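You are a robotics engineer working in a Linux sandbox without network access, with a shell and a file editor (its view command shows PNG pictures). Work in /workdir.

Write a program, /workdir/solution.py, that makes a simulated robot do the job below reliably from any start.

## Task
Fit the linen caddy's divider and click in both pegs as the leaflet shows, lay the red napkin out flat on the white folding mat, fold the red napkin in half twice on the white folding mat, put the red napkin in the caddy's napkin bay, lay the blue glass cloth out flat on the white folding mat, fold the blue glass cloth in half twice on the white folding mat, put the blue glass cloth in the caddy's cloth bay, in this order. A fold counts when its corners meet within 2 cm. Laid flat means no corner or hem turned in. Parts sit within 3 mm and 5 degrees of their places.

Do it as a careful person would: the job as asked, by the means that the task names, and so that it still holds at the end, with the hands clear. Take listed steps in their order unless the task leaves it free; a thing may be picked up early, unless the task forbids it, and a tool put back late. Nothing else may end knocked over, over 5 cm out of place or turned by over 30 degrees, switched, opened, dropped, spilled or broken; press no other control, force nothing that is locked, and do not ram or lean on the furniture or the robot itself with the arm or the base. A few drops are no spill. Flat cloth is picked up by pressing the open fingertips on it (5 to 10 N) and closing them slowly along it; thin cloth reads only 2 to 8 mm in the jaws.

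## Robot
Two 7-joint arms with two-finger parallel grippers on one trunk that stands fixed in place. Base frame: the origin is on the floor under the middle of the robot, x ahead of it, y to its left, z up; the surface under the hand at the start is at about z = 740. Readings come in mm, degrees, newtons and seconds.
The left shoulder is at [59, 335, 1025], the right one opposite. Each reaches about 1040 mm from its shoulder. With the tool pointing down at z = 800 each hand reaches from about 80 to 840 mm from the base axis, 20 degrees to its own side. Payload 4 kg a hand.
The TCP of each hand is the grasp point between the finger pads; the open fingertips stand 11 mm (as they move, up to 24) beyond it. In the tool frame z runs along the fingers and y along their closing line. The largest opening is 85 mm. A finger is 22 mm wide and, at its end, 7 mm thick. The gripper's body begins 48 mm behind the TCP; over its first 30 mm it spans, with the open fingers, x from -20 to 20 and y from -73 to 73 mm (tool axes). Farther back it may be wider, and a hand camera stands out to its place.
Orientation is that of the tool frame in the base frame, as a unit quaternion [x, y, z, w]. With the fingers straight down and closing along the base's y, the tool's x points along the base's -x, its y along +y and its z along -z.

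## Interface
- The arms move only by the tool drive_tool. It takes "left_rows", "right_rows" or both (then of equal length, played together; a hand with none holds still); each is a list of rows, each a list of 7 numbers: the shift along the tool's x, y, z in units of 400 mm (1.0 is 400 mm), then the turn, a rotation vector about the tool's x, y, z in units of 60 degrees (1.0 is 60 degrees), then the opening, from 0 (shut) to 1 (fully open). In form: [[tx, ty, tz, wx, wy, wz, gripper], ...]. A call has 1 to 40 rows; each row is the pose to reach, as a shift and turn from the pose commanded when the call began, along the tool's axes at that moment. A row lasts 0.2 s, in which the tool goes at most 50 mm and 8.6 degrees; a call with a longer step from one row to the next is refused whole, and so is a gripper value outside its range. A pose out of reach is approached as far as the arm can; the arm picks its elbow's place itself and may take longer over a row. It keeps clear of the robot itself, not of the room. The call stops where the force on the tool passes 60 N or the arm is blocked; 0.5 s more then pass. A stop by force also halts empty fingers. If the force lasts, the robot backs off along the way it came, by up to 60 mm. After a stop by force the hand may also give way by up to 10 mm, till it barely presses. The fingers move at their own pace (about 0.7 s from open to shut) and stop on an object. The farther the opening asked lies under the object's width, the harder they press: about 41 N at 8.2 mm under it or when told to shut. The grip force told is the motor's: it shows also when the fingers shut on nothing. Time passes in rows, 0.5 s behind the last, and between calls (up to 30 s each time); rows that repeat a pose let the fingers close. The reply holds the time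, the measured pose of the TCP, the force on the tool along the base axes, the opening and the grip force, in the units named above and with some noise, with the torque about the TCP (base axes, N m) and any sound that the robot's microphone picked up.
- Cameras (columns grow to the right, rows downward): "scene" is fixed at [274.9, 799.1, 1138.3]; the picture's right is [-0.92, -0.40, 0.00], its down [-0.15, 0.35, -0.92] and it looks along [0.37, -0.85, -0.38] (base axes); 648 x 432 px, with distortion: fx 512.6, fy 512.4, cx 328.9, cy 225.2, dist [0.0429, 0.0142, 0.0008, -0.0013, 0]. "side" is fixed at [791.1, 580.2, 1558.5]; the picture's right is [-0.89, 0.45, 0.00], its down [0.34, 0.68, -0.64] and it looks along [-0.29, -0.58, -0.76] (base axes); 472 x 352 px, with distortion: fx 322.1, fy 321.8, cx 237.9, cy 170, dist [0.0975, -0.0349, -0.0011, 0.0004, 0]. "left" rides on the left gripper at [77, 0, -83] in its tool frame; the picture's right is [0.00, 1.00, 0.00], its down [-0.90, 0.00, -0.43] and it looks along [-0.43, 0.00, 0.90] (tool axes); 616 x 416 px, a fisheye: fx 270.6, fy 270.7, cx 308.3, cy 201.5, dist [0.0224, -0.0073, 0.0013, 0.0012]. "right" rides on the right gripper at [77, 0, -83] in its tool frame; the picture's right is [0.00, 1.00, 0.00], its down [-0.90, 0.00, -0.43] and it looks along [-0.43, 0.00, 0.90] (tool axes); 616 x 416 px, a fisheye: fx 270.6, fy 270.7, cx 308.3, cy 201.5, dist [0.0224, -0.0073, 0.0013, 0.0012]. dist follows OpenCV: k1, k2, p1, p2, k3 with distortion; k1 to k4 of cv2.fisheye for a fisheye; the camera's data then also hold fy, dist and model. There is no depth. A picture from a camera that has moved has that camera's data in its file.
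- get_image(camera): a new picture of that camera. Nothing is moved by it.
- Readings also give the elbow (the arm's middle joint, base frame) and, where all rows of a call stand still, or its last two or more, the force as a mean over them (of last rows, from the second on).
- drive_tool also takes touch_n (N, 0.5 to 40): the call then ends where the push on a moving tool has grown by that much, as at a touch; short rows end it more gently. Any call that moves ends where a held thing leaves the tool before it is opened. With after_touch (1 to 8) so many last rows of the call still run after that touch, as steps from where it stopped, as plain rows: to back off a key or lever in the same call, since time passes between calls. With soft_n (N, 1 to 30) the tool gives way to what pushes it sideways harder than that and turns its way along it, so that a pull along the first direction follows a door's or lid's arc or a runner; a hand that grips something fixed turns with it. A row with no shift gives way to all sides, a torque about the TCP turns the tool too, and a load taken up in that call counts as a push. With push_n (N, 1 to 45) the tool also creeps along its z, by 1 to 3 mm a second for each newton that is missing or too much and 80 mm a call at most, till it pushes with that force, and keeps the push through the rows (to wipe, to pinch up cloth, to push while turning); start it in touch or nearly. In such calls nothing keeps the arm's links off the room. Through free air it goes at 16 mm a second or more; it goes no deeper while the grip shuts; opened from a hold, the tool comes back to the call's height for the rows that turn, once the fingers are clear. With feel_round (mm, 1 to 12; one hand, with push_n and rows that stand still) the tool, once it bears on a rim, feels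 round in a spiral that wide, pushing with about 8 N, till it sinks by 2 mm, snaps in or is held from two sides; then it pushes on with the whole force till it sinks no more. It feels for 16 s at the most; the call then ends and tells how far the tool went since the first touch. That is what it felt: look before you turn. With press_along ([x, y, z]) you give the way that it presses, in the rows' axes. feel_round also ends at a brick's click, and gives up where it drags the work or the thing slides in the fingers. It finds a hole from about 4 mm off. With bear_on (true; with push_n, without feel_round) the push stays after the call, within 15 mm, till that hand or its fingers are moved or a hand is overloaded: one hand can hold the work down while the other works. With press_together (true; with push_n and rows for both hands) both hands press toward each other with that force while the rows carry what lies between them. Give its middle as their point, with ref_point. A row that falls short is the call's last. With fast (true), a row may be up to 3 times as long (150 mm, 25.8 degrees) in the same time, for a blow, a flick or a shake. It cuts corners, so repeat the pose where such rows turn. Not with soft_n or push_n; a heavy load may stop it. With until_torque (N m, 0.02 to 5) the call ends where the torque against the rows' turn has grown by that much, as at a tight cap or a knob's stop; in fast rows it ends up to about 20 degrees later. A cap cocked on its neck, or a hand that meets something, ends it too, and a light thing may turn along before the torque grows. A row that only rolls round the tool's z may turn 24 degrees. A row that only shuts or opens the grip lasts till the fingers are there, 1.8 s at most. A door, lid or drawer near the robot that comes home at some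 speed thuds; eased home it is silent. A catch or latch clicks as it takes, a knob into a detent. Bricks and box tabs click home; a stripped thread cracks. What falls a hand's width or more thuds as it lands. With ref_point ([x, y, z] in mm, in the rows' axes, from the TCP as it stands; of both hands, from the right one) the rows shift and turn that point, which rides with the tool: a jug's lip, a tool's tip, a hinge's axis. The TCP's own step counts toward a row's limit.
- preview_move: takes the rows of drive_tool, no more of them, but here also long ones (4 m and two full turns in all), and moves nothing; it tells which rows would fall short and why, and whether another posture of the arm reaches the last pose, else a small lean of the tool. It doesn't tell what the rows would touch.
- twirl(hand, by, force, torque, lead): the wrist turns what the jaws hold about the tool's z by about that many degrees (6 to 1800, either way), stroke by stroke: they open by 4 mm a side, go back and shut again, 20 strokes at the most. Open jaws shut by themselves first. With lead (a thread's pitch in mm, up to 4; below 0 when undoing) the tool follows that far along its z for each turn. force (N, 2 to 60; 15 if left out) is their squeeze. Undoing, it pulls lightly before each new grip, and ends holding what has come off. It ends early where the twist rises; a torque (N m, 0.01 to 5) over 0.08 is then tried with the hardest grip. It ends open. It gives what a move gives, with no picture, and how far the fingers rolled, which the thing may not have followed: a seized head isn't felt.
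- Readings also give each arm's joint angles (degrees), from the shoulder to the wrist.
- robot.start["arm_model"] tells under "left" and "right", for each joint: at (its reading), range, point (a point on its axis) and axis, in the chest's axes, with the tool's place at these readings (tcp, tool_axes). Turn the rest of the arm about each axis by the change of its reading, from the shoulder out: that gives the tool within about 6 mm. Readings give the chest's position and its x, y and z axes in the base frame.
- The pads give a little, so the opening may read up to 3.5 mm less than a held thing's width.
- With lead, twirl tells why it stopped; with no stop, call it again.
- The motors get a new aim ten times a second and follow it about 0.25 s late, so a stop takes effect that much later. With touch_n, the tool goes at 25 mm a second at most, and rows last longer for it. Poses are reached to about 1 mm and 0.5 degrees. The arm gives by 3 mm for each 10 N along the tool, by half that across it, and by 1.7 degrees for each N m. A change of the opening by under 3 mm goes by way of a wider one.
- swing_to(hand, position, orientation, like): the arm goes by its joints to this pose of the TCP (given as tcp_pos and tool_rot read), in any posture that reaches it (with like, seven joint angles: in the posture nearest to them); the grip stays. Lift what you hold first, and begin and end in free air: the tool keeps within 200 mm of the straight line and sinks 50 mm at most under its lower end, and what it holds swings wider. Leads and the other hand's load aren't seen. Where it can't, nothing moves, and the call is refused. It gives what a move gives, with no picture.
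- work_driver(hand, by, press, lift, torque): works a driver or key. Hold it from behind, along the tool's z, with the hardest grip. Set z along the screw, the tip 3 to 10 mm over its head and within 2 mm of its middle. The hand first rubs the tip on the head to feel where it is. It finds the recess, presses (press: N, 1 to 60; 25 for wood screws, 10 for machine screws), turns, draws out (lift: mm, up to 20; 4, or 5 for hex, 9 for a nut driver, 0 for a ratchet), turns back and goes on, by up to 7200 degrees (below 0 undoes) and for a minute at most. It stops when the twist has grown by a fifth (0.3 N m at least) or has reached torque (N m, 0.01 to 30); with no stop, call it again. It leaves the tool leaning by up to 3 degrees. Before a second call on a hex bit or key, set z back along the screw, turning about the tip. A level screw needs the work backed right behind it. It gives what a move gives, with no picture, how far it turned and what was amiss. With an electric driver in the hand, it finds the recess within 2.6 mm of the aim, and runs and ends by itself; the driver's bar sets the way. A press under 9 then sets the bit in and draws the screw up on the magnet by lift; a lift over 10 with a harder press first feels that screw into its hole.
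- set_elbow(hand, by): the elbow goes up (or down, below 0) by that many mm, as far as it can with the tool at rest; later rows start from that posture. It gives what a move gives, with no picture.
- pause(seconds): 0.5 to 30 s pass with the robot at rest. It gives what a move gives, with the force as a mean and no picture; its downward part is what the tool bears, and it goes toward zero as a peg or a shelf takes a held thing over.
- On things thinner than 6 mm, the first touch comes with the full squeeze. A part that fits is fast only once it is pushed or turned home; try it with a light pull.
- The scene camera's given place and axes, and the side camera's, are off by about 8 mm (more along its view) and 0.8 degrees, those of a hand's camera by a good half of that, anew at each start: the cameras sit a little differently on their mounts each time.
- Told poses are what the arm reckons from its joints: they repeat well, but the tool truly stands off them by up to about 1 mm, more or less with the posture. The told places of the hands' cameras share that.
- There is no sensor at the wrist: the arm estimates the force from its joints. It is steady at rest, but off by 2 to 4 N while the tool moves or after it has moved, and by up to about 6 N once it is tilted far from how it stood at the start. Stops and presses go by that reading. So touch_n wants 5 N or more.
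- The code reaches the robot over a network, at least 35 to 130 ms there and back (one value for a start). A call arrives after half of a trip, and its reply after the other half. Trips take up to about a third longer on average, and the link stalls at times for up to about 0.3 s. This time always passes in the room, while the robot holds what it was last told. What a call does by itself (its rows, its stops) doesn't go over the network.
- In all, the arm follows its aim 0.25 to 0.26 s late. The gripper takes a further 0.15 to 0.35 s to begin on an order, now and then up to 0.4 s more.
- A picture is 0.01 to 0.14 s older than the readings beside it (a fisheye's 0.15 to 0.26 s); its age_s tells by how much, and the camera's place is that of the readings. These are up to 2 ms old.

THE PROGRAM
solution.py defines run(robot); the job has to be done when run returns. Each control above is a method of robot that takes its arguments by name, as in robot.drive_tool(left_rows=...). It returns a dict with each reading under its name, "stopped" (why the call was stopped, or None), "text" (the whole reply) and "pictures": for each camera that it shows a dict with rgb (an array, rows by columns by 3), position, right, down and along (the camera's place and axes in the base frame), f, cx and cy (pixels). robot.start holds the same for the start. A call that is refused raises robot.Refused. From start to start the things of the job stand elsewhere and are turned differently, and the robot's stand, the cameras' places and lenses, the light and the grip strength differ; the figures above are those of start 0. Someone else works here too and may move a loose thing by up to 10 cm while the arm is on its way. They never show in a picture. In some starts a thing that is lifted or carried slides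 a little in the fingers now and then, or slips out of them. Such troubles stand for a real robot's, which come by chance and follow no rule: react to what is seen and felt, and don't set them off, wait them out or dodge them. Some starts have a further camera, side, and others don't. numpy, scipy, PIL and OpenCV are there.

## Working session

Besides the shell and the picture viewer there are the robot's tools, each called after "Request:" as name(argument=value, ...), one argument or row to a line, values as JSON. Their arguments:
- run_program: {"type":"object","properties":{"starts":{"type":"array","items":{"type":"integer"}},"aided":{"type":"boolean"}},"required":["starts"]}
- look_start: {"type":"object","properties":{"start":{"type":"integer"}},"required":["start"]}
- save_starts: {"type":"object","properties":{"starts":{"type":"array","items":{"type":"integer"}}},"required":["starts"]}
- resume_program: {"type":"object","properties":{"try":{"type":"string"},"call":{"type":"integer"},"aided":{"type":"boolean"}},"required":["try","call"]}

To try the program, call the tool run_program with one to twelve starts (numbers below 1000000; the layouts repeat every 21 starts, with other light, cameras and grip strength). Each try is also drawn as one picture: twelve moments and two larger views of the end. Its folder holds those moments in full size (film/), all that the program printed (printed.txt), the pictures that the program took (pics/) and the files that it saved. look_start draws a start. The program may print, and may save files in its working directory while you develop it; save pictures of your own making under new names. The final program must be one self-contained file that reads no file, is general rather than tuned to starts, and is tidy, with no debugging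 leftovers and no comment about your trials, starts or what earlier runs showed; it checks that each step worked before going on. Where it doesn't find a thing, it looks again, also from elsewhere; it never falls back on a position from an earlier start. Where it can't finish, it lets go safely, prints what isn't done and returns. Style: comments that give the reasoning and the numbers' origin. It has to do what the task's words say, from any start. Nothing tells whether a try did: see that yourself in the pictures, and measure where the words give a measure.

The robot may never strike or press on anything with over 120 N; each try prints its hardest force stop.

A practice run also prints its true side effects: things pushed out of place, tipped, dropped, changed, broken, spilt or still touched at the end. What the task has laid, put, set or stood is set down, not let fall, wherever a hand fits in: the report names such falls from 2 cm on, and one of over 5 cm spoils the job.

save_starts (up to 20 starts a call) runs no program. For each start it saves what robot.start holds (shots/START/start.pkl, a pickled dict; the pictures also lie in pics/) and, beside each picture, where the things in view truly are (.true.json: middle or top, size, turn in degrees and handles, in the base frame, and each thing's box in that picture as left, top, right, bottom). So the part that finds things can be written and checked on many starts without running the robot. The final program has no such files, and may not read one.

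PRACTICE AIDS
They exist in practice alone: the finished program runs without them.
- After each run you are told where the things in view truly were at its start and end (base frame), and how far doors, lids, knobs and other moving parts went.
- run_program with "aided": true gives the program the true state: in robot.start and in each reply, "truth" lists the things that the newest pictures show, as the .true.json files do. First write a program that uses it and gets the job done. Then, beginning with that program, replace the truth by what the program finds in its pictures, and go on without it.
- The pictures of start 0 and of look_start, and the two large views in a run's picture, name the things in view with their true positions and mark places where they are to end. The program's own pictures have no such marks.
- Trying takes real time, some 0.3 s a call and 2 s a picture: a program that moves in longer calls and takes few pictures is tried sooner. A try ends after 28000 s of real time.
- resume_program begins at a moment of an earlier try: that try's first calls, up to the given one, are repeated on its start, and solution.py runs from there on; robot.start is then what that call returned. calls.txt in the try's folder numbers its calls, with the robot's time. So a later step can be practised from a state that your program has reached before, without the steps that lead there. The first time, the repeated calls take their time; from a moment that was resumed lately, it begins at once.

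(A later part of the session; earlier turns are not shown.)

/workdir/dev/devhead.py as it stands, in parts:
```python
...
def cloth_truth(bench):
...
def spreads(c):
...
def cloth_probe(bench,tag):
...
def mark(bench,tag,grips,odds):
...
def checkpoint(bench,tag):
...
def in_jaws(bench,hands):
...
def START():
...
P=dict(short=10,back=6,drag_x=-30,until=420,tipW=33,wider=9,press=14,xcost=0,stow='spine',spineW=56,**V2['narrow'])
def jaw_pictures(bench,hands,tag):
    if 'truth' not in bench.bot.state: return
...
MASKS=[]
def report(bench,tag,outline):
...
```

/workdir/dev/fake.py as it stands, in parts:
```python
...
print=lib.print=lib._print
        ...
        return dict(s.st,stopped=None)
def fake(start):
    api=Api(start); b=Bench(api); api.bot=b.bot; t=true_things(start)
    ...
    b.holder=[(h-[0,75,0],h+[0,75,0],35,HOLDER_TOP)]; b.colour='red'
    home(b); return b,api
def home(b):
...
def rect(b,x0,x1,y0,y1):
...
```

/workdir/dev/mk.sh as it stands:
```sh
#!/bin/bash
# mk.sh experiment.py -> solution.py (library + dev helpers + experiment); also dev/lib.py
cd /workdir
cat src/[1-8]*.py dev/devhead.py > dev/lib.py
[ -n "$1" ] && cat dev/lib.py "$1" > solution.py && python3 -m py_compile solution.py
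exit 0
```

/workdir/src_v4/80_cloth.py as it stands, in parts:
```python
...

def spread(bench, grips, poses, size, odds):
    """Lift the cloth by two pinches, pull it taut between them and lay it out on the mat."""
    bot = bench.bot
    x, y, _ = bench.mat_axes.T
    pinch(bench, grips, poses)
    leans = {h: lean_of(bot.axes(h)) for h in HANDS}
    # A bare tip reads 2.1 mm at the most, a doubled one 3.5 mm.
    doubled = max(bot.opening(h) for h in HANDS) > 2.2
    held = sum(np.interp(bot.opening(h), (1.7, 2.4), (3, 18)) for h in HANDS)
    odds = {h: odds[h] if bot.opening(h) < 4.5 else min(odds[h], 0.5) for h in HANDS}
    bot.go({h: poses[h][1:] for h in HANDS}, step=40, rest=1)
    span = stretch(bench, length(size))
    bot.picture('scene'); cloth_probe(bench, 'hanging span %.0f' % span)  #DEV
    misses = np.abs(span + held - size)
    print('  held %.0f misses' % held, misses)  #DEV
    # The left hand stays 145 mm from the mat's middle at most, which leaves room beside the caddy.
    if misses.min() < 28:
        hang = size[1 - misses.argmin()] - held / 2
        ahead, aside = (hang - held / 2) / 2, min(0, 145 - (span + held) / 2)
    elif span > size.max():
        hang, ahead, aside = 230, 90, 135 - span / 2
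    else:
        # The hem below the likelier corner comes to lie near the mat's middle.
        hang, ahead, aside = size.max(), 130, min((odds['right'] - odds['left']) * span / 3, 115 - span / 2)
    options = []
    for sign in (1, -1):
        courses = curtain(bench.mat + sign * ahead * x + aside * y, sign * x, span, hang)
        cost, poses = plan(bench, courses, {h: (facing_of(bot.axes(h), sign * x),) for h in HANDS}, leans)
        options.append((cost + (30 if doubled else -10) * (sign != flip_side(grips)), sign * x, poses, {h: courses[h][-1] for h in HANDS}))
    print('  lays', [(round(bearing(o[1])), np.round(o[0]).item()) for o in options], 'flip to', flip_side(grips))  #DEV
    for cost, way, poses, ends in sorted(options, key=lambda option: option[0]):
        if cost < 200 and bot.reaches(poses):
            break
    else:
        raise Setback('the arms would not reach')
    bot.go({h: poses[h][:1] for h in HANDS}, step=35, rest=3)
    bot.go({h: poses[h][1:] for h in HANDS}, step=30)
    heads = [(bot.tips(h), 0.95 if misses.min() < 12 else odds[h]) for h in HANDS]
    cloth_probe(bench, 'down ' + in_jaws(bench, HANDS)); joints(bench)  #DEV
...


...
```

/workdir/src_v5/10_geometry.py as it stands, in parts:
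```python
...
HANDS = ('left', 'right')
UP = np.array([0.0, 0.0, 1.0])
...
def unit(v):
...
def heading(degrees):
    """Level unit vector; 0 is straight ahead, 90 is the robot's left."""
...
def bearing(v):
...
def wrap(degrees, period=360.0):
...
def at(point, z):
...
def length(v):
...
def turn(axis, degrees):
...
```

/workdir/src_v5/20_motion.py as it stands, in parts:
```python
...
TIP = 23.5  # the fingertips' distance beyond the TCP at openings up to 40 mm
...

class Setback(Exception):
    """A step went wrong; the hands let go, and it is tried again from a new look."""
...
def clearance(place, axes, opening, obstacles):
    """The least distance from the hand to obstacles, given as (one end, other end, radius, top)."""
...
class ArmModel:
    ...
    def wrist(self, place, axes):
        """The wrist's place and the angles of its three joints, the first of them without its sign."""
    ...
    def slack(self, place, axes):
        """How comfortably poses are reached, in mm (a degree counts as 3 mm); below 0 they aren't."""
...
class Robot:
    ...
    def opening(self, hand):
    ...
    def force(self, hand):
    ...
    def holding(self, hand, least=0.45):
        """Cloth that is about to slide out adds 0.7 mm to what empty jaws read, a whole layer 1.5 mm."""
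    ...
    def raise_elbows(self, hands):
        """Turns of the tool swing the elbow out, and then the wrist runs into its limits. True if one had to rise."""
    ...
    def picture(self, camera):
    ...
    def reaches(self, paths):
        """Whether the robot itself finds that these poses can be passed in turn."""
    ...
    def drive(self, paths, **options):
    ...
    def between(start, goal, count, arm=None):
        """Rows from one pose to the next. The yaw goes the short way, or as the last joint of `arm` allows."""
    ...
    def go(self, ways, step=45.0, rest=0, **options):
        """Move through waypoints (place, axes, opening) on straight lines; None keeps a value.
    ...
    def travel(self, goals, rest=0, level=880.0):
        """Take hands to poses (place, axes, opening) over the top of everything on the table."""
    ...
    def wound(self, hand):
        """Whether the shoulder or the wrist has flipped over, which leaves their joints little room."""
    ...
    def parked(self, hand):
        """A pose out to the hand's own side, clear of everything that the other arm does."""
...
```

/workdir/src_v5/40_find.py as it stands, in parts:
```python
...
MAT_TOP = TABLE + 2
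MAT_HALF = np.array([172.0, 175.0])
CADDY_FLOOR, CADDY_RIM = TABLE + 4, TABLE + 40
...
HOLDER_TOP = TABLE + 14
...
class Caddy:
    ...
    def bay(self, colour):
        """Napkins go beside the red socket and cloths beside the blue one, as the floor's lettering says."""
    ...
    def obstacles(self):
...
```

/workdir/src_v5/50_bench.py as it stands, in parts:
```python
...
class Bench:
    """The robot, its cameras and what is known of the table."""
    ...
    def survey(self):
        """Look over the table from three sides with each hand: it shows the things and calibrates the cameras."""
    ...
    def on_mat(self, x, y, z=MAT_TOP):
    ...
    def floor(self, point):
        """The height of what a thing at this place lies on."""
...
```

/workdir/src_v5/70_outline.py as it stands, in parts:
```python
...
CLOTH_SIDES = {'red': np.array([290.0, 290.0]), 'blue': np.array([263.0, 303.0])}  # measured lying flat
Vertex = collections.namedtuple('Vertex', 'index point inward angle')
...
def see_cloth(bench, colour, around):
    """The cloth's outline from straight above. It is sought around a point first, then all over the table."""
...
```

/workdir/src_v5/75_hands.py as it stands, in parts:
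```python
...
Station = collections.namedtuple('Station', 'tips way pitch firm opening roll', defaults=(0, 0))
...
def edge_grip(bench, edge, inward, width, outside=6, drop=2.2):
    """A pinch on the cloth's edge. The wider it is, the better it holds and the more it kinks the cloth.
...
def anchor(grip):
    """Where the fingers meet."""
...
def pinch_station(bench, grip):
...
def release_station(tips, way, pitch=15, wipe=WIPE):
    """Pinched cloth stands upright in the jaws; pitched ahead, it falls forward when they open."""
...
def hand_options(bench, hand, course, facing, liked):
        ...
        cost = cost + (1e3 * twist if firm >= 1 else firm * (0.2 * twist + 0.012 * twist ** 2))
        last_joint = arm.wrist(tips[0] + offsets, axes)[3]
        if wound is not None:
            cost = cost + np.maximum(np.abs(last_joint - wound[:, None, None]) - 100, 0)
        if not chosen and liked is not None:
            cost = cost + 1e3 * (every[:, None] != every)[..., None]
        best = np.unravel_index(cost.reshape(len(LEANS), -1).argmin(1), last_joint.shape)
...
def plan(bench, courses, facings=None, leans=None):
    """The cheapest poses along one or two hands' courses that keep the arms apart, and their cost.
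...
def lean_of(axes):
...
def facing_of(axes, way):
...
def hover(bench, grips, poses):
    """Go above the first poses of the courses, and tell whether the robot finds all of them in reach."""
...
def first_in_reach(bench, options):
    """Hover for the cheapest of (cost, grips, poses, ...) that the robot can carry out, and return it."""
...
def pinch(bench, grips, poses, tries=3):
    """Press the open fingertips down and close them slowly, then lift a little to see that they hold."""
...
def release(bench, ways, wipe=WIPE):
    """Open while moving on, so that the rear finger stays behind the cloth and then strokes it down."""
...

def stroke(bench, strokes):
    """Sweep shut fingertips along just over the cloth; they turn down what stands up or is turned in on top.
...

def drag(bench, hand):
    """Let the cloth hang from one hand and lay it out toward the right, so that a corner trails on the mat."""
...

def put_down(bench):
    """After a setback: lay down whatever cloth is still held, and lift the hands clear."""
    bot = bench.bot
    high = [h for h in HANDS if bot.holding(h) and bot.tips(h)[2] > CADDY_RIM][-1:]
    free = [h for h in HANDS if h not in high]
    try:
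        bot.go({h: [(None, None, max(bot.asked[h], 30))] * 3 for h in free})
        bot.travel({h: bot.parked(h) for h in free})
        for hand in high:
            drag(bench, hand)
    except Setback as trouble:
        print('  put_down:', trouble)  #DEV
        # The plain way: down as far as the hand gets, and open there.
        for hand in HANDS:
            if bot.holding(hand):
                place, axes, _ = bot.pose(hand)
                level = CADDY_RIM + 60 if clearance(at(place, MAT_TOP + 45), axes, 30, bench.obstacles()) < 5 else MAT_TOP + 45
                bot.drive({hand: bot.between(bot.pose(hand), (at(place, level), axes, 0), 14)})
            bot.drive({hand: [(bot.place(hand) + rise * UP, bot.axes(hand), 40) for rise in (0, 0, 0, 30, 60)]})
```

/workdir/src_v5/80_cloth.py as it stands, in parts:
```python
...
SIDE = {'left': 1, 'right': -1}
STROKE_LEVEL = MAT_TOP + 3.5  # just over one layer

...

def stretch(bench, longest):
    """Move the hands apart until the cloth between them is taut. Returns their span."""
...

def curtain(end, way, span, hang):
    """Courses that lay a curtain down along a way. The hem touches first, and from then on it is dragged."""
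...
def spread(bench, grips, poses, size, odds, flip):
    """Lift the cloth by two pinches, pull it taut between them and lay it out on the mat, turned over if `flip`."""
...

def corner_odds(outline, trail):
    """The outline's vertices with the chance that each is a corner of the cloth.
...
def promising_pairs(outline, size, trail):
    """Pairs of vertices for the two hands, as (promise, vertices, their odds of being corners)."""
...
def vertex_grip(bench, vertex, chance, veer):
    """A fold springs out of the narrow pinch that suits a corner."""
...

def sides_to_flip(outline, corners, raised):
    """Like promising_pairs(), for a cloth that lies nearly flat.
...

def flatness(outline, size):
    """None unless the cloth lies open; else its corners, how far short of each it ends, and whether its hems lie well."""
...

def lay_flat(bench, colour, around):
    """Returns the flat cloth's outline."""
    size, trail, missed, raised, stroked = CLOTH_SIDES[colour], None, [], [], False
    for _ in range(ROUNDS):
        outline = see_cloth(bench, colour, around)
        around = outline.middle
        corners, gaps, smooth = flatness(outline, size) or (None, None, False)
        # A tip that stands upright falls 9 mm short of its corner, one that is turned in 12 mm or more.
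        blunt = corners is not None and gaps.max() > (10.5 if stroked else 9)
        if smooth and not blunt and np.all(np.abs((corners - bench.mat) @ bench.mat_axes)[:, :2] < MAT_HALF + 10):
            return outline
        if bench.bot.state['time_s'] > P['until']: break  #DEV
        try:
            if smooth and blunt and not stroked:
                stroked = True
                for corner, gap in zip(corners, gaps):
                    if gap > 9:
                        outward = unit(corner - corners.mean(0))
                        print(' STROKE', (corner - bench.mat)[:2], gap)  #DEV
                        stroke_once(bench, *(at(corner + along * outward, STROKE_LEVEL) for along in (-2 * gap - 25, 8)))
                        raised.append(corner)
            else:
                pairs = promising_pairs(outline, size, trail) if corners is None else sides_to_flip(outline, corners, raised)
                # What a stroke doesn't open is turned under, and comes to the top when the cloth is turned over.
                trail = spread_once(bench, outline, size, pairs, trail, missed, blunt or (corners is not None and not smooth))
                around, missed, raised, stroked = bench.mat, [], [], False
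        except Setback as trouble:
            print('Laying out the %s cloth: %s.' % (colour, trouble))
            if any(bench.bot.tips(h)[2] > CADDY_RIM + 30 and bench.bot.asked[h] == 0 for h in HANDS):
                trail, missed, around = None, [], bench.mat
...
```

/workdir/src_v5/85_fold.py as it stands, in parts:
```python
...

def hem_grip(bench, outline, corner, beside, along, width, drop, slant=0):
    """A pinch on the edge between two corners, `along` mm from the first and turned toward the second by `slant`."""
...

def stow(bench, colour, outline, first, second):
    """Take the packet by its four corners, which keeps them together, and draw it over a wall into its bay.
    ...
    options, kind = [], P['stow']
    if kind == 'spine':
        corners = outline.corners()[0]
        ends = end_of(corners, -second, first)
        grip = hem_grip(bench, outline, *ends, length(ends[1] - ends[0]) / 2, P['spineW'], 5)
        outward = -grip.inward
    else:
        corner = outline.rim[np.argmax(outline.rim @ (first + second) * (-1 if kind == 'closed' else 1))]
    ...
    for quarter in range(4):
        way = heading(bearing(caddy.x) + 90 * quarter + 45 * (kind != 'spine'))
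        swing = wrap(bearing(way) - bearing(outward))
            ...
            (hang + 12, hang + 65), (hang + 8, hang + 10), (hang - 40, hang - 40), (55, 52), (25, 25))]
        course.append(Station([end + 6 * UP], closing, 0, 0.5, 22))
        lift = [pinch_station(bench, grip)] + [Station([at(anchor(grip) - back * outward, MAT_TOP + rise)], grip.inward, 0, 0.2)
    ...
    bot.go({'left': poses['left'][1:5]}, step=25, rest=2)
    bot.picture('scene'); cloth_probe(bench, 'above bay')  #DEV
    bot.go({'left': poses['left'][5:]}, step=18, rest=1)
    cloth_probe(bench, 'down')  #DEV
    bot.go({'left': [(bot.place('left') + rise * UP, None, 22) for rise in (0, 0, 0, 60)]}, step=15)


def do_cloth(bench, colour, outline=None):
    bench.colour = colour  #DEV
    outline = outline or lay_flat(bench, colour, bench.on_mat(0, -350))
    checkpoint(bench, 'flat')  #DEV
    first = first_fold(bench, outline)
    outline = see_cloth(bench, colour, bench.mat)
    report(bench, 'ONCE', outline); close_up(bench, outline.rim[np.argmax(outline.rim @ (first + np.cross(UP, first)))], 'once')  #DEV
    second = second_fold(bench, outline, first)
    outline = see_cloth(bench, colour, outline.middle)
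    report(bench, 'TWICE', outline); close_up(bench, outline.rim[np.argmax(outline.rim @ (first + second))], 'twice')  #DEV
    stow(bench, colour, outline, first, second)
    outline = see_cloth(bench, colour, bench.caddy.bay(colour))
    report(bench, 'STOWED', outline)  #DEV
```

```bash
cd /workdir; cat > dev/t9.py <<'EOF'
from fake import *
for s in (1,13,3,16,2,20,5,10,11):
    b,api=fake(s); out='%d mat %s'%(s,b.mat[:2].round())
    for x,z in ((-180,310),(-205,300),(-220,290),(-220,230),(-150,210)):
        cs={h:[Station([b.on_mat(x,SIDE[h]*140,742+z)],b.mat_axes[:,0],12,0.1,0,28*SIDE[h])] for h in HANDS}
        c,p=plan(b,cs,leans={h:0 for h in HANDS})
        out+=' | %.0f'%c
        if p: out+=' sl %s'%[int(b.bot.arm[h].slack(*p[h][0][:2])) for h in HANDS]
    print(out)
EOF
dev/mk.sh; cd dev; python3 t9.py
```

```text
1 mat [ 398. -135.] | 4 sl [37, 22] | 5 sl [26, 17] | 5 sl [21, 19] | 4 sl [41, 29] | 2 sl [41, 63]
13 mat [ 448. -135.] | 3 sl [50, 16] | 4 sl [36, 24] | 4 sl [29, 23] | 3 sl [34, 55] | 1 sl [42, 58]
3 mat [448. -35.] | 5 sl [13, 27] | 6 sl [21, 8] | 6 sl [12, 27] | 4 sl [44, 8] | 2 sl [11, 60]
16 mat [447.  15.] | 5 sl [27, 8] | 6 sl [8, 11] | 6 sl [27, 29] | 5 sl [38, 40] | 2 sl [56, 6]
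2 mat [497. -35.] | 3 sl [6, 22] | 4 sl [8, 28] | 4 sl [24, 18] | 3 sl [31, 44] | 0 sl [52, 59]
20 mat [ 498. -135.] | 2 sl [55, 25] | 3 sl [53, 24] | 3 sl [45, 36] | 2 sl [51, 63] | 0 sl [79, 59]
5 mat [ 548. -185.] | 0 sl [75, 47] | 0 sl [58, 48] | 1 sl [59, 50] | 0 sl [75, 58] | 0 sl [121, 96]
10 mat [598. -85.] | 0 sl [81, 65] | 0 sl [62, 48] | 1 sl [52, 38] | 0 sl [77, 64] | 0 sl [131, 106]
11 mat [598. -35.] | 0 sl [71, 66] | 0 sl [51, 45] | 1 sl [41, 35] | 0 sl [67, 61] | 0 sl [125, 115]
```

```bash
cd /workdir; python3 - <<'EOF'
import re
p='src/20_motion.py'; s=open(p).read()
s=s.replace('''class Setback(Exception):''','''def finger_reach(opening):
    """The same at any opening: each finger swings on a 57 mm link, which leaves 11 mm when wide open."""
    return TIP - 56.7 + np.sqrt(57 ** 2 - (opening / 2 - 6) ** 2)


class Setback(Exception):''',1)
open(p,'w').write(s)

p='src/75_hands.py'; s=open(p).read()
s=s.replace('''        last_joint = arm.wrist(tips[0] + offsets, axes)[3]
        if wound is not None:
            cost = cost + np.maximum(np.abs(last_joint - wound[:, None, None]) - 100, 0)
''','''        last_joint = arm.wrist(tips[0] + offsets, axes)[3]
        cost = cost + np.interp(np.abs(last_joint), (110, 135, 160), (0, 2, 15))
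        if wound is not None:
            cost = cost + np.maximum(np.abs(last_joint - wound[:, None, None]) - 100, 0)
''')
a=s.index('def stroke(bench'); b=s.index('def drag(bench')
s=s[:a]+'''def smoothing_station(bench, pin, outward):
    return Station([at(pin + along * outward, bench.floor(pin) + 1.5) for along in (4, 35)], outward, -P['iron'], 4, 70)


def smooth(bench, pins):
    """Hold the cloth down with one finger and sweep the other one outward over it, by opening the jaws.

    That turns down what stands up, opens what is turned in on top and draws out ridges, all without
    shifting the cloth. `pins` lists (where the holding finger goes, the way outward); two hands
    work at a time where they can."""
    bot, pins = bench.bot, list(pins)

    def pose(hand, opening, rise):
        station, axes = stations[hand], poses[hand][0][1]
        across = axes[:, 1] * np.sign(axes[:, 1] @ station.way)
        return (station.tips[0] + (opening / 2 - 4) * across - finger_reach(opening) * axes[:, 2]
                + (11 * abs(axes[2, 0]) + rise) * UP, axes)

    while pins:
        options = []
        for shares in [{h: 0} for h in HANDS] + [dict(zip(HANDS, pair)) for k in range(1, len(pins)) for pair in ((0, k), (k, 0))]:
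            if len(shares) == 1 or (pins[shares['left']][0] - pins[shares['right']][0])[1] > 120:
                stations = {h: smoothing_station(bench, *pins[k]) for h, k in shares.items()}
                cost, poses = plan(bench, {h: [station] for h, station in stations.items()})
                options.append((cost - 12 * len(shares), shares, stations, poses))
        cost, shares, stations, poses = min(options, key=lambda option: option[0])
        pins = [pin for k, pin in enumerate(pins) if k not in shares.values()]
        if cost > 60:
            print('  smooth skipped', round(cost))  #DEV
            continue
        bot.travel({h: (*pose(h, 8, 30), 8) if h in shares else bot.parked(h) for h in HANDS}, level=830)
        bot.go({h: [(*pose(h, 8, 4), 8)] for h in shares}, step=25, rest=1)
        # The fingers begin a row later than the arm, so they are told a row earlier.
        openings = np.r_[8, 8, 8, np.linspace(8, 70, 13), 70, 70]
        bot.drive({h: [(*pose(h, before, 4 - 0.3 * (k % 2)), opening) for k, (before, opening) in enumerate(zip(openings, openings[1:]))]
                   for h in shares}, push_n=P['ironF'])
        print('  smoothed', round(cost), [(h[0], 'lean%d' % lean_of(bot.axes(h)), 'z%.1f' % (bot.place(h) - pose(h, 70, 0)[0])[2], bot.opening(h), bot.force(h).round().tolist()) for h in shares], bot.state['stopped'] or '')  #DEV
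        bot.go({h: [(bot.place(h) + 30 * UP, None, None)] for h in shares}, step=25)


'''+s[b:]
a=s.index('def put_down(bench')
s=s[:a]+'''def put_down(bench):
    """After a setback: lay down whatever cloth is still held, and lift the hands clear."""
    bot = bench.bot
    high = [h for h in HANDS if bot.holding(h) and bot.tips(h)[2] > CADDY_RIM + 30]
    try:
        if len(high) == 2:
            # The plain way for two hands: ahead and down as far as they get, without turning.
            shift = bench.on_mat(110, -20, MAT_TOP + 25) - (bot.tips('left') + bot.tips('right')) / 2
            bot.drive({h: bot.between(bot.pose(h), (bot.place(h) + shift, bot.axes(h), 0), 16) for h in HANDS})
            high = [h for h in HANDS if bot.tips(h)[2] > CADDY_RIM + 30][-1:]
        free = [h for h in HANDS if h not in high]
        bot.go({h: [(None, None, max(bot.asked[h], 25))] for h in free}, rest=3)
        bot.travel({h: bot.parked(h) for h in free})
        for hand in high:
            drag(bench, hand)
    except Setback as trouble:
        print('  put_down:', trouble)  #DEV
        for hand in HANDS:
            if bot.holding(hand):
                place, axes, _ = bot.pose(hand)
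                level = CADDY_RIM + 60 if clearance(at(place, MAT_TOP + 45), axes, 30, bench.obstacles()) < 5 else MAT_TOP + 45
                bot.drive({hand: bot.between(bot.pose(hand), (at(place, level), axes, 0), 14)})
            bot.drive({hand: [(bot.place(hand) + rise * UP, bot.axes(hand), 40) for rise in (0, 0, 0, 30, 60)]})
'''
open(p,'w').write(s)

p='src/80_cloth.py'; s=open(p).read()
a=s.index('STROKE_LEVEL'); b=s.index('def stretch(bench')
s=s[:a]+'''

def lifting_course(bench, grips, hand):
    """From two pinches straight up, then round and over until the cloth hangs across the mat."""
    tips = {h: anchor(grip) - 4 * grip.inward for h, grip in grips.items()}
    line, middle, grip = tips['left'] - tips['right'], (tips['left'] + tips['right']) / 2, grips[hand]
    swing, square = wrap(bearing(bench.mat_axes[:, 1]) - bearing(line)), unit(np.cross(line, UP))
    # The closing line turns the short way until it is square to the line between the hands.
    ahead, first = 1 if square @ grip.inward > 0 else -1, pinch_station(bench, grip)
    return [first._replace(way=ahead * first.way, pitch=ahead * first.pitch),
            Station([at(tips[hand], MAT_TOP + 90)], ahead * grip.inward, 0, 0.19)] + [
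        Station([at(middle + moved * (bench.mat - middle) + SIDE[hand] * turn(UP, swung * swing) @ line / 2, MAT_TOP + rise)],
                turn(UP, swung * swing) @ square, 0, 0.1, 0, 28 * SIDE[hand])
        for moved, swung, rise in ((0.3, 0, 200), (0.7, 0.2, 290), (1, 0.6, 320), (1, 1, 320))]


def laying_course(bench, hand, span, hang, ahead, aside, beyond):
    """Lay the hanging cloth down away from the robot, dragging it, until the hands are `ahead` of the mat's middle.

    With `beyond` its hem is first let down past the table's edge, 197 mm before the mat's middle.
    Drawn up over that edge and over the mat's, the trailing tips can't get under the cloth."""
    x, side = bench.mat_axes[:, 0], SIDE[hand]
    if beyond:
        path = (-185, hang + 32), (-222, hang + 15), (-222, hang - 50), (-150, hang - 70), (ahead - 160, 140), (ahead - 85, 60)
    else:
        path = (ahead - hang - 40, hang + 30), (ahead - hang - 22, hang - 5), (ahead - hang + 45, hang - 50), (ahead - 110, 100)
    y = aside + side * span / 2
    # A corner is let go along its diagonal and well pitched, else its tip keeps standing up.
    return [Station([bench.on_mat(along, y, MAT_TOP + rise)], x, 12, 0.1, 0, 28 * side) for along, rise in path] + [
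        Station([bench.on_mat(ahead - 45, y, MAT_TOP + 30)], turn(UP, 30 * side) @ x, 20, 0.2),
        release_station(bench.on_mat(ahead, y, MAT_TOP + 4), turn(UP, 45 * side) @ x, 20, wipe=10)]


def turns_over(grips):
    """Whether the side that is now on top will lie underneath."""
    line = grips['left'].edge - grips['right'].edge
    return sum(np.cross(grip.inward, line)[2] for grip in grips.values()) > 0


def pair_plans(bench, grips):
    """The ways to share two grips between the hands, as (cost, grips, poses)."""
    for one, other in (grips, grips[::-1]):
        line, taken = one.edge - other.edge, {'left': one, 'right': other}
        # The arms don't cross: the left hand is the left one, or at the cloth's left side the far one.
        if unit(line) @ bench.mat_axes[:, 1] > (-0.4 if unit(line) @ bench.mat_axes[:, 0] > 0 else 0.35):
            cost, poses = plan(bench, {h: lifting_course(bench, taken, h) + laying_course(
                bench, h, min(length(line) + 10, 285), 280, 135, 0, False) for h in HANDS})
            yield cost, taken, poses


'''+s[b:]
a=s.index('def curtain('); b=s.index('def corner_odds')
s=s[:a]+'''def spread(bench, grips, poses, size, odds):
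    """Lift the cloth by two pinches, pull it taut between them and lay it out on the mat."""
    bot, x = bench.bot, bench.mat_axes[:, 0]
    pinch(bench, grips, poses)
    # A clean tip reads 2.4 mm at the most and takes 6 mm from the span; a kinked one takes more.
    held = sum(np.interp(bot.opening(h), (2.2, 3), (6, 16)) for h in HANDS)
    odds = {h: odds[h] if bot.opening(h) < 4.5 else min(odds[h], 0.5) for h in HANDS}
    bot.go({h: poses[h][1:6] for h in HANDS}, step=45, rest=1)
    bot.raise_elbows(HANDS)
    span = stretch(bench, length(size))
    cloth_probe(bench, 'hanging span %.0f' % span)  #DEV
    misses = np.abs(span + held - size)
    # The left hand stays 145 mm from the mat's middle at most, which leaves room beside the caddy.
    if misses.min() < 28:
        hang = size[1 - misses.argmin()] - held / 2
        ahead, aside = (hang - held / 2) / 2, min(0, 145 - (span + held) / 2)
    elif span > size.max():
        hang, ahead, aside = 230, 90, 135 - span / 2
    else:
        # The hem below the likelier corner comes to lie near the mat's middle.
        hang, ahead, aside = size.max(), 130, min((odds['right'] - odds['left']) * span / 3, 115 - span / 2)
    for beyond in (True, False)[int(misses.min() >= 28 or not P['beyond']):]:
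        courses = {h: laying_course(bench, h, span, hang, ahead, aside, beyond) for h in HANDS}
        cost, poses = plan(bench, courses, {h: (facing_of(bot.axes(h), x),) for h in HANDS}, {h: 0 for h in HANDS})
        print('  lay: held %.0f' % held, misses, 'beyond', beyond, 'cost %.0f' % cost, 'flip', turns_over(grips))  #DEV
        if cost < 300 and bot.reaches(poses):
            break
    else:
        raise Setback('the arms would not reach')
    bot.go({h: poses[h][:1 + beyond] for h in HANDS}, step=35, rest=3)
    bot.go({h: poses[h][1 + beyond:] for h in HANDS}, step=30)
    heads = [(bot.tips(h), 0.95 if misses.min() < 12 else odds[h]) for h in HANDS]
    cloth_probe(bench, 'down ' + in_jaws(bench, HANDS))  #DEV
    release(bench, {h: course[-1].way for h, course in courses.items()}, wipe=10)
    return heads, x


'''+s[b:]
a=s.index('def sides_to_flip'); b=s.index('def flatness')
s=s[:a]+'''def sides(outline, corners):
    """Like promising_pairs(), for a cloth that lies nearly flat."""
    vertices = []
    for corner in corners:
        inward = unit(corners.mean(0) - corner)
        near = outline.rim[length(np.cross(outline.rim - corner, inward)) < 11]
        vertices.append(Vertex(0, corner + ((near - corner) @ inward).min() * inward, inward, 90))
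    return [(0.9, (vertices[k - 1], vertices[k]), (0.95, 0.95)) for k in range(4)]


def spread_once(bench, outline, size, pairs, trail, missed):
    """The most promising move that the arms can make. Returns where the hands let go, and their way.

    `missed` lists the points where a move has failed since the cloth last changed."""
    best = -np.inf, None
    pairs = [(promise * 0.6 ** sum(length(v.point - point) < 25 for v in pair for point in missed), pair, odds)
             for promise, pair, odds in pairs if length((outline.middle - bench.mat)[:2]) < 200]
    for promise, pair, odds in sorted(pairs, key=lambda pair: -pair[0])[:6]:
        for veers in [(0, 0)] + list(itertools.product((25, -25), repeat=2)):
            if promise - 0.1 * any(veers) <= max(best[0], 0.12):
                break
            grips = [vertex_grip(bench, *choice) for choice in zip(pair, odds, veers)]
            for cost, taken, poses in pair_plans(bench, grips):
                # A pinch turns a tip under. Only if the cloth is turned over does it come to the top, to be smoothed out.
                merit = promise * (1 if turns_over(taken) else 1 - 0.4 * promise ** 2) - 0.1 * any(veers) - max(cost - 45, 0) / 200
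                if cost < 130 and merit > best[0]:
                    best = merit, (taken, poses, size, dict(zip(HANDS, odds if taken['left'] is grips[0] else odds[::-1])))
                    best_cost = cost  #DEV
    if best[1] is None:
        return drag_by_an_edge(bench, outline, trail, missed)
    mark(bench, 'pair %.2f cost %.0f' % (best[0], best_cost), list(best[1][0].values()), list(best[1][3].values()))  #DEV
    missed += [grip.edge for grip in best[1][0].values()]
    if not hover(bench, *best[1][:2]):
        raise Setback('the arms would not reach')
    return spread(bench, *best[1])


'''+s[b:]
a=s.index('def lay_flat')
s=s[:a]+'''def lay_flat(bench, colour, around):
    """Returns the flat cloth's outline."""
    size, trail, missed, smoothed = CLOTH_SIDES[colour], None, [], 0
    for _ in range(ROUNDS):
        outline = see_cloth(bench, colour, around)
        around = outline.middle
        corners, gaps, even = flatness(outline, size) or (None, None, False)
        defects(bench, corners, gaps)  #DEV
        # A tip that stands upright falls 9 mm short of its corner, one that is turned in 12 mm or more.
        if smoothed and even and gaps.max() < 9 and np.all(np.abs((corners - bench.mat) @ bench.mat_axes)[:, :2] < MAT_HALF + 10):
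            return outline
        if smoothed and bench.bot.state['time_s'] > P['until'] and corners is not None: return outline  #DEV
        if bench.bot.state['time_s'] > P['until'] + 60: break  #DEV
        try:
            if corners is not None and (smoothed == 0 or smoothed == 1 and gaps.max() > 8):
                outward = unit(corners - corners.mean(0))
                smooth(bench, [(corner - 62 * way, way) for corner, way, gap in zip(corners, outward, gaps) if gap > 8 or not smoothed])
                smoothed += 1
            else:
                pairs = promising_pairs(outline, size, trail) if corners is None else sides(outline, corners)
                trail = spread_once(bench, outline, size, pairs, trail, missed)
                around, missed, smoothed = bench.mat, [], 0
        except Setback as trouble:
            print('Laying out the %s cloth: %s.' % (colour, trouble))
            if any(bench.bot.tips(h)[2] > CADDY_RIM + 30 and bench.bot.asked[h] == 0 for h in HANDS):
                trail, missed, around = None, [], bench.mat
            put_down(bench)
    raise Setback("the %s cloth won't lie flat" % colour)
'''
open(p,'w').write(s)

p='src/85_fold.py'; s=open(p).read()
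a=s.index('def hem_grip'); b=s.index('def stow(')
s=s[:a]+'''def hem_grip(bench, outline, corner, beside, along, width, drop):
    """A pinch on the edge between two corners, `along` mm from the first."""
    way = unit(beside - corner)
    inward = np.cross(UP, way) * np.sign(np.cross(UP, way) @ (outline.middle - corner))
    offsets = outline.rim - corner - along * way
    # The outer finger has to clear whatever sticks out most across its width.
    near = (length(np.cross(offsets, inward)) < 12) & (length(offsets) < 40)
    return edge_grip(bench, corner + along * way + min(offsets[near] @ inward, default=0) * inward, inward, width, 6, drop)


def folding_course(bench, grip, moved, goals, level):
    """Carry a pinch over to its mirror image, in which the edge `moved` lies on the edge `goals`.

    Both edges are pairs of corners, and it is the first ones that have to meet. The cloth that the
    outer finger has swept up stands in the jaws, so the fingertips stop short by that much."""
    old, new = unit(moved[1] - moved[0]), unit(goals[1] - goals[0])
    mirror = np.outer(new, old) + np.outer(np.cross(new, UP), np.cross(UP, old))
    start, way = at(anchor(grip), MAT_TOP), -mirror @ grip.inward
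    end = at(goals[0] + mirror @ (grip.edge + (grip.width - grip.outside + P['short']) * grip.inward - moved[0]), MAT_TOP + level)
    swing = wrap(bearing(way) - bearing(grip.inward))
    # The arc stays a tenth inside the half circle about the crease, so the lower half isn't lifted.
    arc = [Station([start + (end - start) * s + np.sin(np.pi * s) ** 0.8 * 0.45 * length(end - start) * UP],
                   turn(UP, s * swing) @ grip.inward, 18 * s - 3, 0.29) for s in np.arange(1, 8) / 8]
    return [pinch_station(bench, grip)] + arc + [release_station(end, way)]


def end_of(corners, way, first):
    """The two corners that lie farthest along a way; of these the one farthest along `first` leads."""
    return sorted(sorted(corners, key=lambda corner: corner @ way)[2:], key=lambda corner: -corner @ first)


def fold_options(bench, outline, way, first, pinches, level, extra=0):
    """The ways to share a fold between the hands, as (cost, grips, poses, courses, way).

    `pinches` gives (along, width, drop) for the corner toward `first` and, if both hands work, for the other."""
    corners, options = outline.corners()[0], []
    moved, goals = (end_of(corners, sign * way, first) for sign in (-1, 1))
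    grips = [hem_grip(bench, outline, *moved[::order], *values) for order, values in zip((1, -1), pinches)]
    courses = [folding_course(bench, grip, moved[::order], goals[::order], level) for grip, order in zip(grips, (1, -1))]
    for hands in itertools.permutations(HANDS):
        taken, own = dict(zip(hands, grips)), dict(zip(hands, courses))
        if len(taken) == 1 or (taken['left'].edge - taken['right'].edge)[1] > -60:
            cost, poses = plan(bench, own)
            # A fold needs the whole sweep, to catch every layer and to keep the cloth in its place.
            options.append((cost + extra + 30 * sum(grip.sweep < grip.width for grip in grips), taken, poses, own, way))
    return options


def fold(bench, options):
    """Carry out the cheapest option of fold_options(). Returns its way."""
    bot = bench.bot
    print('  fold options', [(np.round(o[0]).item(), ''.join(h[0] for h in o[1]), round(bearing(o[4]))) for o in options])  #DEV
    _, grips, poses, courses, way = first_in_reach(bench, options)
    mark(bench, 'fold', list(grips.values()), [])  #DEV
    pinch(bench, grips, poses)
    cloth_probe(bench, 'pinched')  #DEV
    bot.go({h: poses[h][1:] for h in grips}, step=25, rest=1)
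    cloth_probe(bench, 'over pitch %s lean %s' % ([round(np.degrees(np.arcsin(-bot.axes(h)[:, 2] @ courses[h][-1].way))) for h in grips], [round(lean_of(bot.axes(h))) for h in grips]))  #DEV
    release(bench, {h: course[-1].way for h, course in courses.items()})
    return way


def first_fold(bench, outline):
    """Lay one hem on the opposite one. Returns the way that it went."""
    x, y, _ = bench.mat_axes.T
    return fold(bench, [option for way, extra in ((-x, 0), (y, 10), (-y, 25), (x, 25))
                        for option in fold_options(bench, outline, way, np.cross(UP, way), [P['first']] * 2, P['level1'], extra)])


def second_fold(bench, outline, opened):
    """Carry one end of the strip over to the other. `opened` points from its crease to its open side.

    Returns the way that the end went."""
    along = np.cross(UP, opened)
    # The packet is within easy reach of the caddy if it ends on the left.
    return fold(bench, [option for way in (along, -along)
                        for option in fold_options(bench, outline, way, opened, P['second'], P['level2'], 15 * (way[1] < -0.5))])


'''+s[b:]
s=s.replace('''    if kind == 'spine':
        corners = outline.corners()[0]
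        ends = end_of(corners, -second, first)
        grip = hem_grip(bench, outline, *ends, length(ends[1] - ends[0]) / 2, P['spineW'], 5)
        outward = -grip.inward
''','''    if kind in ('spine', 'open'):
        corners = outline.corners()[0]
        ends = end_of(corners, -second if kind == 'spine' else second, first)
        grip = hem_grip(bench, outline, *ends, length(ends[1] - ends[0]) * (0.5 if kind == 'spine' else 0.4), P['spineW'], 5)
        outward = -grip.inward
''').replace("45 * (kind != 'spine')","45 * (kind not in ('spine', 'open'))")
s=s.replace('''    bot.go({'left': [(bot.place('left') + rise * UP, None, 22) for rise in (0, 0, 0, 60)]}, step=15)
''','''    release(bench, {'left': way}, wipe=30)
''').replace("course.append(Station([end + 6 * UP], closing, 0, 0.5, 22))","course.append(Station([end + 10 * UP], closing, 0, 0.5, 16))")
s=s.replace("bot.picture('scene'); cloth_probe(bench, 'above bay')","cloth_probe(bench, 'above bay')")
a=s.index('def do_cloth')
s=s[:a]+'''def do_cloth(bench, colour, outline=None):
    bench.colour = colour  #DEV
    outline = outline or lay_flat(bench, colour, bench.on_mat(0, -350))
    checkpoint(bench, 'flat')  #DEV
    first = first_fold(bench, outline)
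    outline = see_cloth(bench, colour, bench.mat)
    report(bench, 'ONCE', outline)  #DEV
    if P['fsmooth']:
        corners = outline.corners()[0]
        ends = end_of(corners, first, np.cross(UP, first))
        ways = [unit(unit(a - b) + first) for a, b in (ends, ends[::-1])]
        smooth(bench, [(corner - 62 * way, way) for corner, way in zip(ends, ways)])
        outline = see_cloth(bench, colour, bench.mat)
        report(bench, 'ONCE', outline)  #DEV
    second = second_fold(bench, outline, first)
    outline = see_cloth(bench, colour, outline.middle)
    report(bench, 'TWICE', outline)  #DEV
    if P['fsmooth']:
        way = unit(first + second)
        smooth(bench, [(end_of(outline.corners()[0], second, first)[0] - 62 * way, way)])
        outline = see_cloth(bench, colour, outline.middle)
        report(bench, 'TWICE', outline)  #DEV
    stow(bench, colour, outline, first, second)
    outline = see_cloth(bench, colour, bench.caddy.bay(colour))
    report(bench, 'STOWED', outline)  #DEV
'''
open(p,'w').write(s)

p='dev/devhead.py'; s=open(p).read()
a=s.index('V2={'); b=s.index('def jaw_pictures')
s=s[:a]+'''P=dict(short=2,drag_x=-30,until=260,tipW=32,wider=9,press=12,stow='spine',spineW=46,iron=1.5,ironF=8,beyond=True,first=(50,38,2.2),second=[(50,42,4)],level1=8,level2=12,fsmooth=True)
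def defects(bench,corners,gaps):
    t=cloth_truth(bench)
    if t is None or corners is None: return
    out=''
    for k,c in enumerate(np.array(t['own_corners'])):
        j=length((corners-c)[:,:2]).argmin(); u=unit(corners.mean(0)-corners[j]); d=c-corners[j]; m=corners[j]-bench.mat
        out+=' c%d%s%s(in %.0f side %.0f z %.0f gap %.0f)'%(k,'NF'[int(m[0]>0)],'RL'[int(m[1]>0)],d@u,d@np.cross(UP,u),c[2]-742,gaps[j])
    print('  DEFECTS',out,'d',spreads(np.array(t['own_corners']))[:4],'open',t['lies_open'])
'''+s[b:]
open(p,'w').write(s)
EOF
cat > dev/e40.py <<'EOF'
ROUNDS = 14
def setup(robot):
    bench=Bench(robot); bench.survey()
    allt={x['name']:x for x in list(robot.start['truth'])+list(bench.bot.state['truth'])}
    t=allt.get('parts holder') or allt['caddy divider']; c=np.array(t['centre']); a=heading(t['yaw'])
    if t['name']!='parts holder': c=c-[17,0,0]
    bench.holder=[(c-75*a,c+75*a,35,HOLDER_TOP),(c+[17,0,0]-94*a,c+[17,0,0]+94*a,12,804)]
    MASKS.extend(np.array(x['centre']) for n,x in allt.items() if 'peg' in n)
    return bench
def run(robot):
    bench=setup(robot)
    n=START(); k=n//21
    P.update(iron=(0,1.5,3)[k%3],first=((40,36,2.2),(55,36,2.2))[k//2%2],second=[((45,40,3.5),(62,42,4))[k//3%2]],stow=('spine','open')[k//6%2])
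    colour='blue' if k%2 else 'red'
    if colour=='blue': P['drag_x']=90
    print(colour,P)
    try: do_cloth(bench,colour)
    except Setback as e: print('SETBACK',e)
    checkpoint(bench,'end')
EOF
dev/mk.sh dev/e40.py
python3 - <<'EOF'
p='/workdir/dev/fake.py'; s=open(p).read()
s=s.replace("def fake(start):","""    def preview_move(s,**k): return dict(text='every row is in reach')
    def pause(s,seconds): return dict(s.st,stopped=None)
def fake(start):""").replace("home(b); return b,api","b.bot.raise_elbows=lambda hands:False; b.bot.wound=lambda h:False; home(b); return b,api")
s+='''
lib.mark=lambda *a:print('MOVE',a[1])
lib.stretch=lambda b,l:length(b.bot.tips('left')-b.bot.tips('right'))
'''
open(p,'w').write(s)
EOF
cat > dev/t10.py <<'EOF'
from fake import *
import time
lib.print=lambda *a,**k: LOG.append(' '.join(map(str,a)))
for s in map(int,sys.argv[1:]):
    b,api=fake(s); print('=====',s,b.mat[:2].round()); size=CLOTH_SIDES['red']
    def step(name,f):
        global LOG
        LOG=[]; home(b); t=time.time(); t0=api.st['time_s']
        try: r=f()
        except Setback as e: r=None; print('SETBACK',e)
        print(name,'cpu %.1f sim %.0f'%(time.time()-t,api.st['time_s']-t0),np.round(api.worst),' | '.join(l.strip()[:150] for l in LOG if 'q hover' not in l)); return r
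    o=rect(b,-145,145,-145,145); c=o.corners()[0]
    step('flip',lambda:spread_once(b,o,size,sides(o,c),None,[]))
    step('smooth',lambda:smooth(b,[(k-62*unit(k-c.mean(0)),unit(k-c.mean(0))) for k in c]))
    w=step('fold1',lambda:first_fold(b,o))
    box={180:(-145,0,-145,145),0:(0,145,-145,145),90:(-145,145,0,145),270:(-145,145,-145,0)}
    r1=box[round(bearing(w))%360]; o=rect(b,*r1); w2=step('fold2',lambda:second_fold(b,o,w))
    r2=box[round(bearing(w2))%360]; o=rect(b,*[(max,min)[k%2](r1[k],r2[k]) for k in range(4)])
    for col in ('red','blue'): step('stow',lambda:stow(b,col,o,w,w2))
EOF
cd dev; python3 t10.py 1 2 11 5 2>&1 | cut -c1-420
```

```text
===== 1 [ 398. -135.]
MOVE pair 0.90 cost 44
   slack -20 right 11 30 [ 267.  -88. 1013.] 10 [ 6. -5.] ['spread_once:1668', 'spread:1543', 'go:382'] [ 57.   4.   0. 109.   9.  67. -51.]
flip cpu 2.9 sim 27 [-20.  81.] pinched [('l', 'W32', 'lean0', 2.0), ('r', 'W32', 'lean0', 2.0)] | lay: held 12 [14.9 14.9] beyond True cost 33 flip True
smooth cpu 0.2 sim 29 [ 7. 45.] smoothed -12 [('l', 'lean0', 'z4.0', 70.0, [0.0, 0.0, 0.0])] | smoothed -23 [('l', 'lean0', 'z4.0', 70.0, [0.0, 0.0, 0.0]), ('r', 'lean0', 'z4.0', 70.0, [0.0, 0.0, 0.0])] | smoothed -11 [('l', 'lean0', 'z4.0', 70.0, [0.0, 0.0, 0.0])]
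MOVE fold
fold1 cpu 5.5 sim 19 [16. 34.] fold options [(35.0, 'rl', -180), (16.0, 'lr', 90), (256.0, 'rl', 90), (inf, 'lr', -90), (31.0, 'rl', -90), (127.0, 'lr', 0)] | pinched [('l', 'W38', 'lean0', 2.0), ('r', 'W38', 'lean-3', 2.0)]
MOVE fold
fold2 cpu 1.7 sim 21 [  7. 224.] fold options [(8.0, 'l', 180), (10.0, 'r', 180), (1.0, 'l', 0), (3.0, 'r', 0)] | pinched [('l', 'W42', 'lean0', 2.0)]
MOVE stow
stow cpu 2.3 sim 25 [  7. 337.] stow options [(16.0, 0), (12.0, 90), (19.0, 180), (31.0, -90)] -180 | pinched [('l', 'W46', 'lean-7', 2.0)]
MOVE stow
stow cpu 2.3 sim 25 [  7. 300.] stow options [(29.0, 0), (11.0, 90), (0.0, 180), (28.0, -90)] -180 | pinched [('l', 'W46', 'lean0', 2.0)]
===== 2 [497. -35.]
MOVE pair 0.90 cost 38
flip cpu 1.1 sim 26 [  3. 172.] pinched [('l', 'W32', 'lean7', 2.0), ('r', 'W32', 'lean-11', 2.0)] | lay: held 12 [14.9 14.9] beyond True cost 16 flip True
smooth cpu 0.1 sim 20 [  9. 117.] smoothed -22 [('l', 'lean0', 'z4.0', 70.0, [0.0, 0.0, 0.0]), ('r', 'lean0', 'z4.0', 70.0, [0.0, 0.0, 0.0])] | smoothed -23 [('l', 'lean0', 'z4.0', 70.0, [0.0, 0.0, 0.0]), ('r', 'lean0', 'z4.0', 70.0, [0.0, 0.0, 0.0])]
MOVE fold
fold1 cpu 5.5 sim 19 [-8. 53.] fold options [(25.0, 'rl', -180), (59.0, 'lr', 90), (105.0, 'rl', 90), (88.0, 'lr', -90), (51.0, 'rl', -90), (40.0, 'lr', 0)] | pinched [('r', 'W38', 'lean-3', 2.0), ('l', 'W38', 'lean0', 2.0)]
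MOVE fold
fold2 cpu 1.8 sim 16 [ 26. 232.] fold options [(16.0, 'l', -90), (18.0, 'r', -90), (3.0, 'l', 90), (3.0, 'r', 90)] | pinched [('r', 'W42', 'lean-3', 2.0)]
MOVE stow
stow cpu 2.4 sim 26 [ 11. 338.] stow options [(6.0, 0), (20.0, 90), (19.0, 180), (27.0, -90)] -90 | pinched [('l', 'W46', 'lean0', 2.0)]
MOVE stow
stow cpu 2.4 sim 26 [ 24. 338.] stow options [(18.0, 0), (18.0, 90), (4.0, 180), (25.0, -90)] -90 | pinched [('l', 'W46', 'lean0', 2.0)]
===== 11 [598. -35.]
MOVE pair 0.90 cost 20
flip cpu 1.1 sim 25 [ 8. 99.] pinched [('l', 'W32', 'lean0', 2.0), ('r', 'W32', 'lean0', 2.0)] | lay: held 12 [14.9 14.9] beyond True cost 16 flip True
smooth cpu 0.1 sim 20 [18. 45.] smoothed -24 [('l', 'lean0', 'z4.0', 70.0, [0.0, 0.0, 0.0]), ('r', 'lean0', 'z4.0', 70.0, [0.0, 0.0, 0.0])] | smoothed -22 [('l', 'lean0', 'z4.0', 70.0, [0.0, 0.0, 0.0]), ('r', 'lean0', 'z4.0', 70.0, [0.0, 0.0, 0.0])]
MOVE fold
fold1 cpu 5.6 sim 18 [ 2. 50.] fold options [(29.0, 'rl', -180), (inf, 'lr', 90), (inf, 'rl', 90), (inf, 'lr', -90), (146.0, 'rl', -90), (57.0, 'lr', 0)] | pinched [('r', 'W38', 'lean0', 2.0), ('l', 'W38', 'lean-11', 2.0)]
MOVE fold
fold2 cpu 1.8 sim 16 [ 32. 237.] fold options [(18.0, 'l', -90), (16.0, 'r', -90), (1.0, 'l', 90), (1.0, 'r', 90)] | pinched [('r', 'W42', 'lean0', 2.0)]
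MOVE stow
stow cpu 2.3 sim 26 [ 62. 376.] stow options [(3.0, 0), (21.0, 90), (18.0, 180), (25.0, -90)] -90 | pinched [('l', 'W46', 'lean0', 2.0)]
MOVE stow
stow cpu 2.3 sim 26 [ 13. 376.] stow options [(19.0, 0), (25.0, 90), (13.0, 180), (27.0, -90)] -90 | pinched [('l', 'W46', 'lean0', 2.0)]
===== 5 [ 548. -185.]
MOVE pair 0.90 cost 19
flip cpu 1.1 sim 25 [  9. 149.] pinched [('l', 'W32', 'lean0', 2.0), ('r', 'W32', 'lean-3', 2.0)] | lay: held 12 [14.9 14.9] beyond True cost 14 flip True
smooth cpu 0.1 sim 21 [11. 51.] smoothed -22 [('l', 'lean0', 'z4.0', 70.0, [0.0, 0.0, 0.0]), ('r', 'lean0', 'z4.0', 70.0, [0.0, 0.0, 0.0])] | smoothed -21 [('l', 'lean3', 'z4.0', 70.0, [0.0, 0.0, 0.0]), ('r', 'lean0', 'z4.0', 70.0, [0.0, 0.0, 0.0])]
MOVE fold
fold1 cpu 5.4 sim 18 [ 3. 84.] fold options [(38.0, 'rl', -180), (59.0, 'lr', 90), (inf, 'rl', 90), (inf, 'lr', -90), (69.0, 'rl', -90), (67.0, 'lr', 0)] | pinched [('r', 'W38', 'lean-3', 2.0), ('l', 'W38', 'lean15', 2.0)]
MOVE fold
fold2 cpu 1.8 sim 16 [ 21. 368.] fold options [(37.0, 'l', -90), (16.0, 'r', -90), (48.0, 'l', 90), (1.0, 'r', 90)] | pinched [('r', 'W42', 'lean0', 2.0)]
MOVE stow
stow cpu 2.3 sim 26 [ 29. 222.] stow options [(6.0, 0), (25.0, 90), (18.0, 180), (25.0, -90)] -90 | pinched [('l', 'W46', 'lean0', 2.0)]
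MOVE stow
stow cpu 2.3 sim 26 [  7. 222.] stow options [(19.0, 0), (29.0, 90), (10.0, 180), (26.0, -90)] -90 | pinched [('l', 'W46', 'lean0', 2.0)]
```

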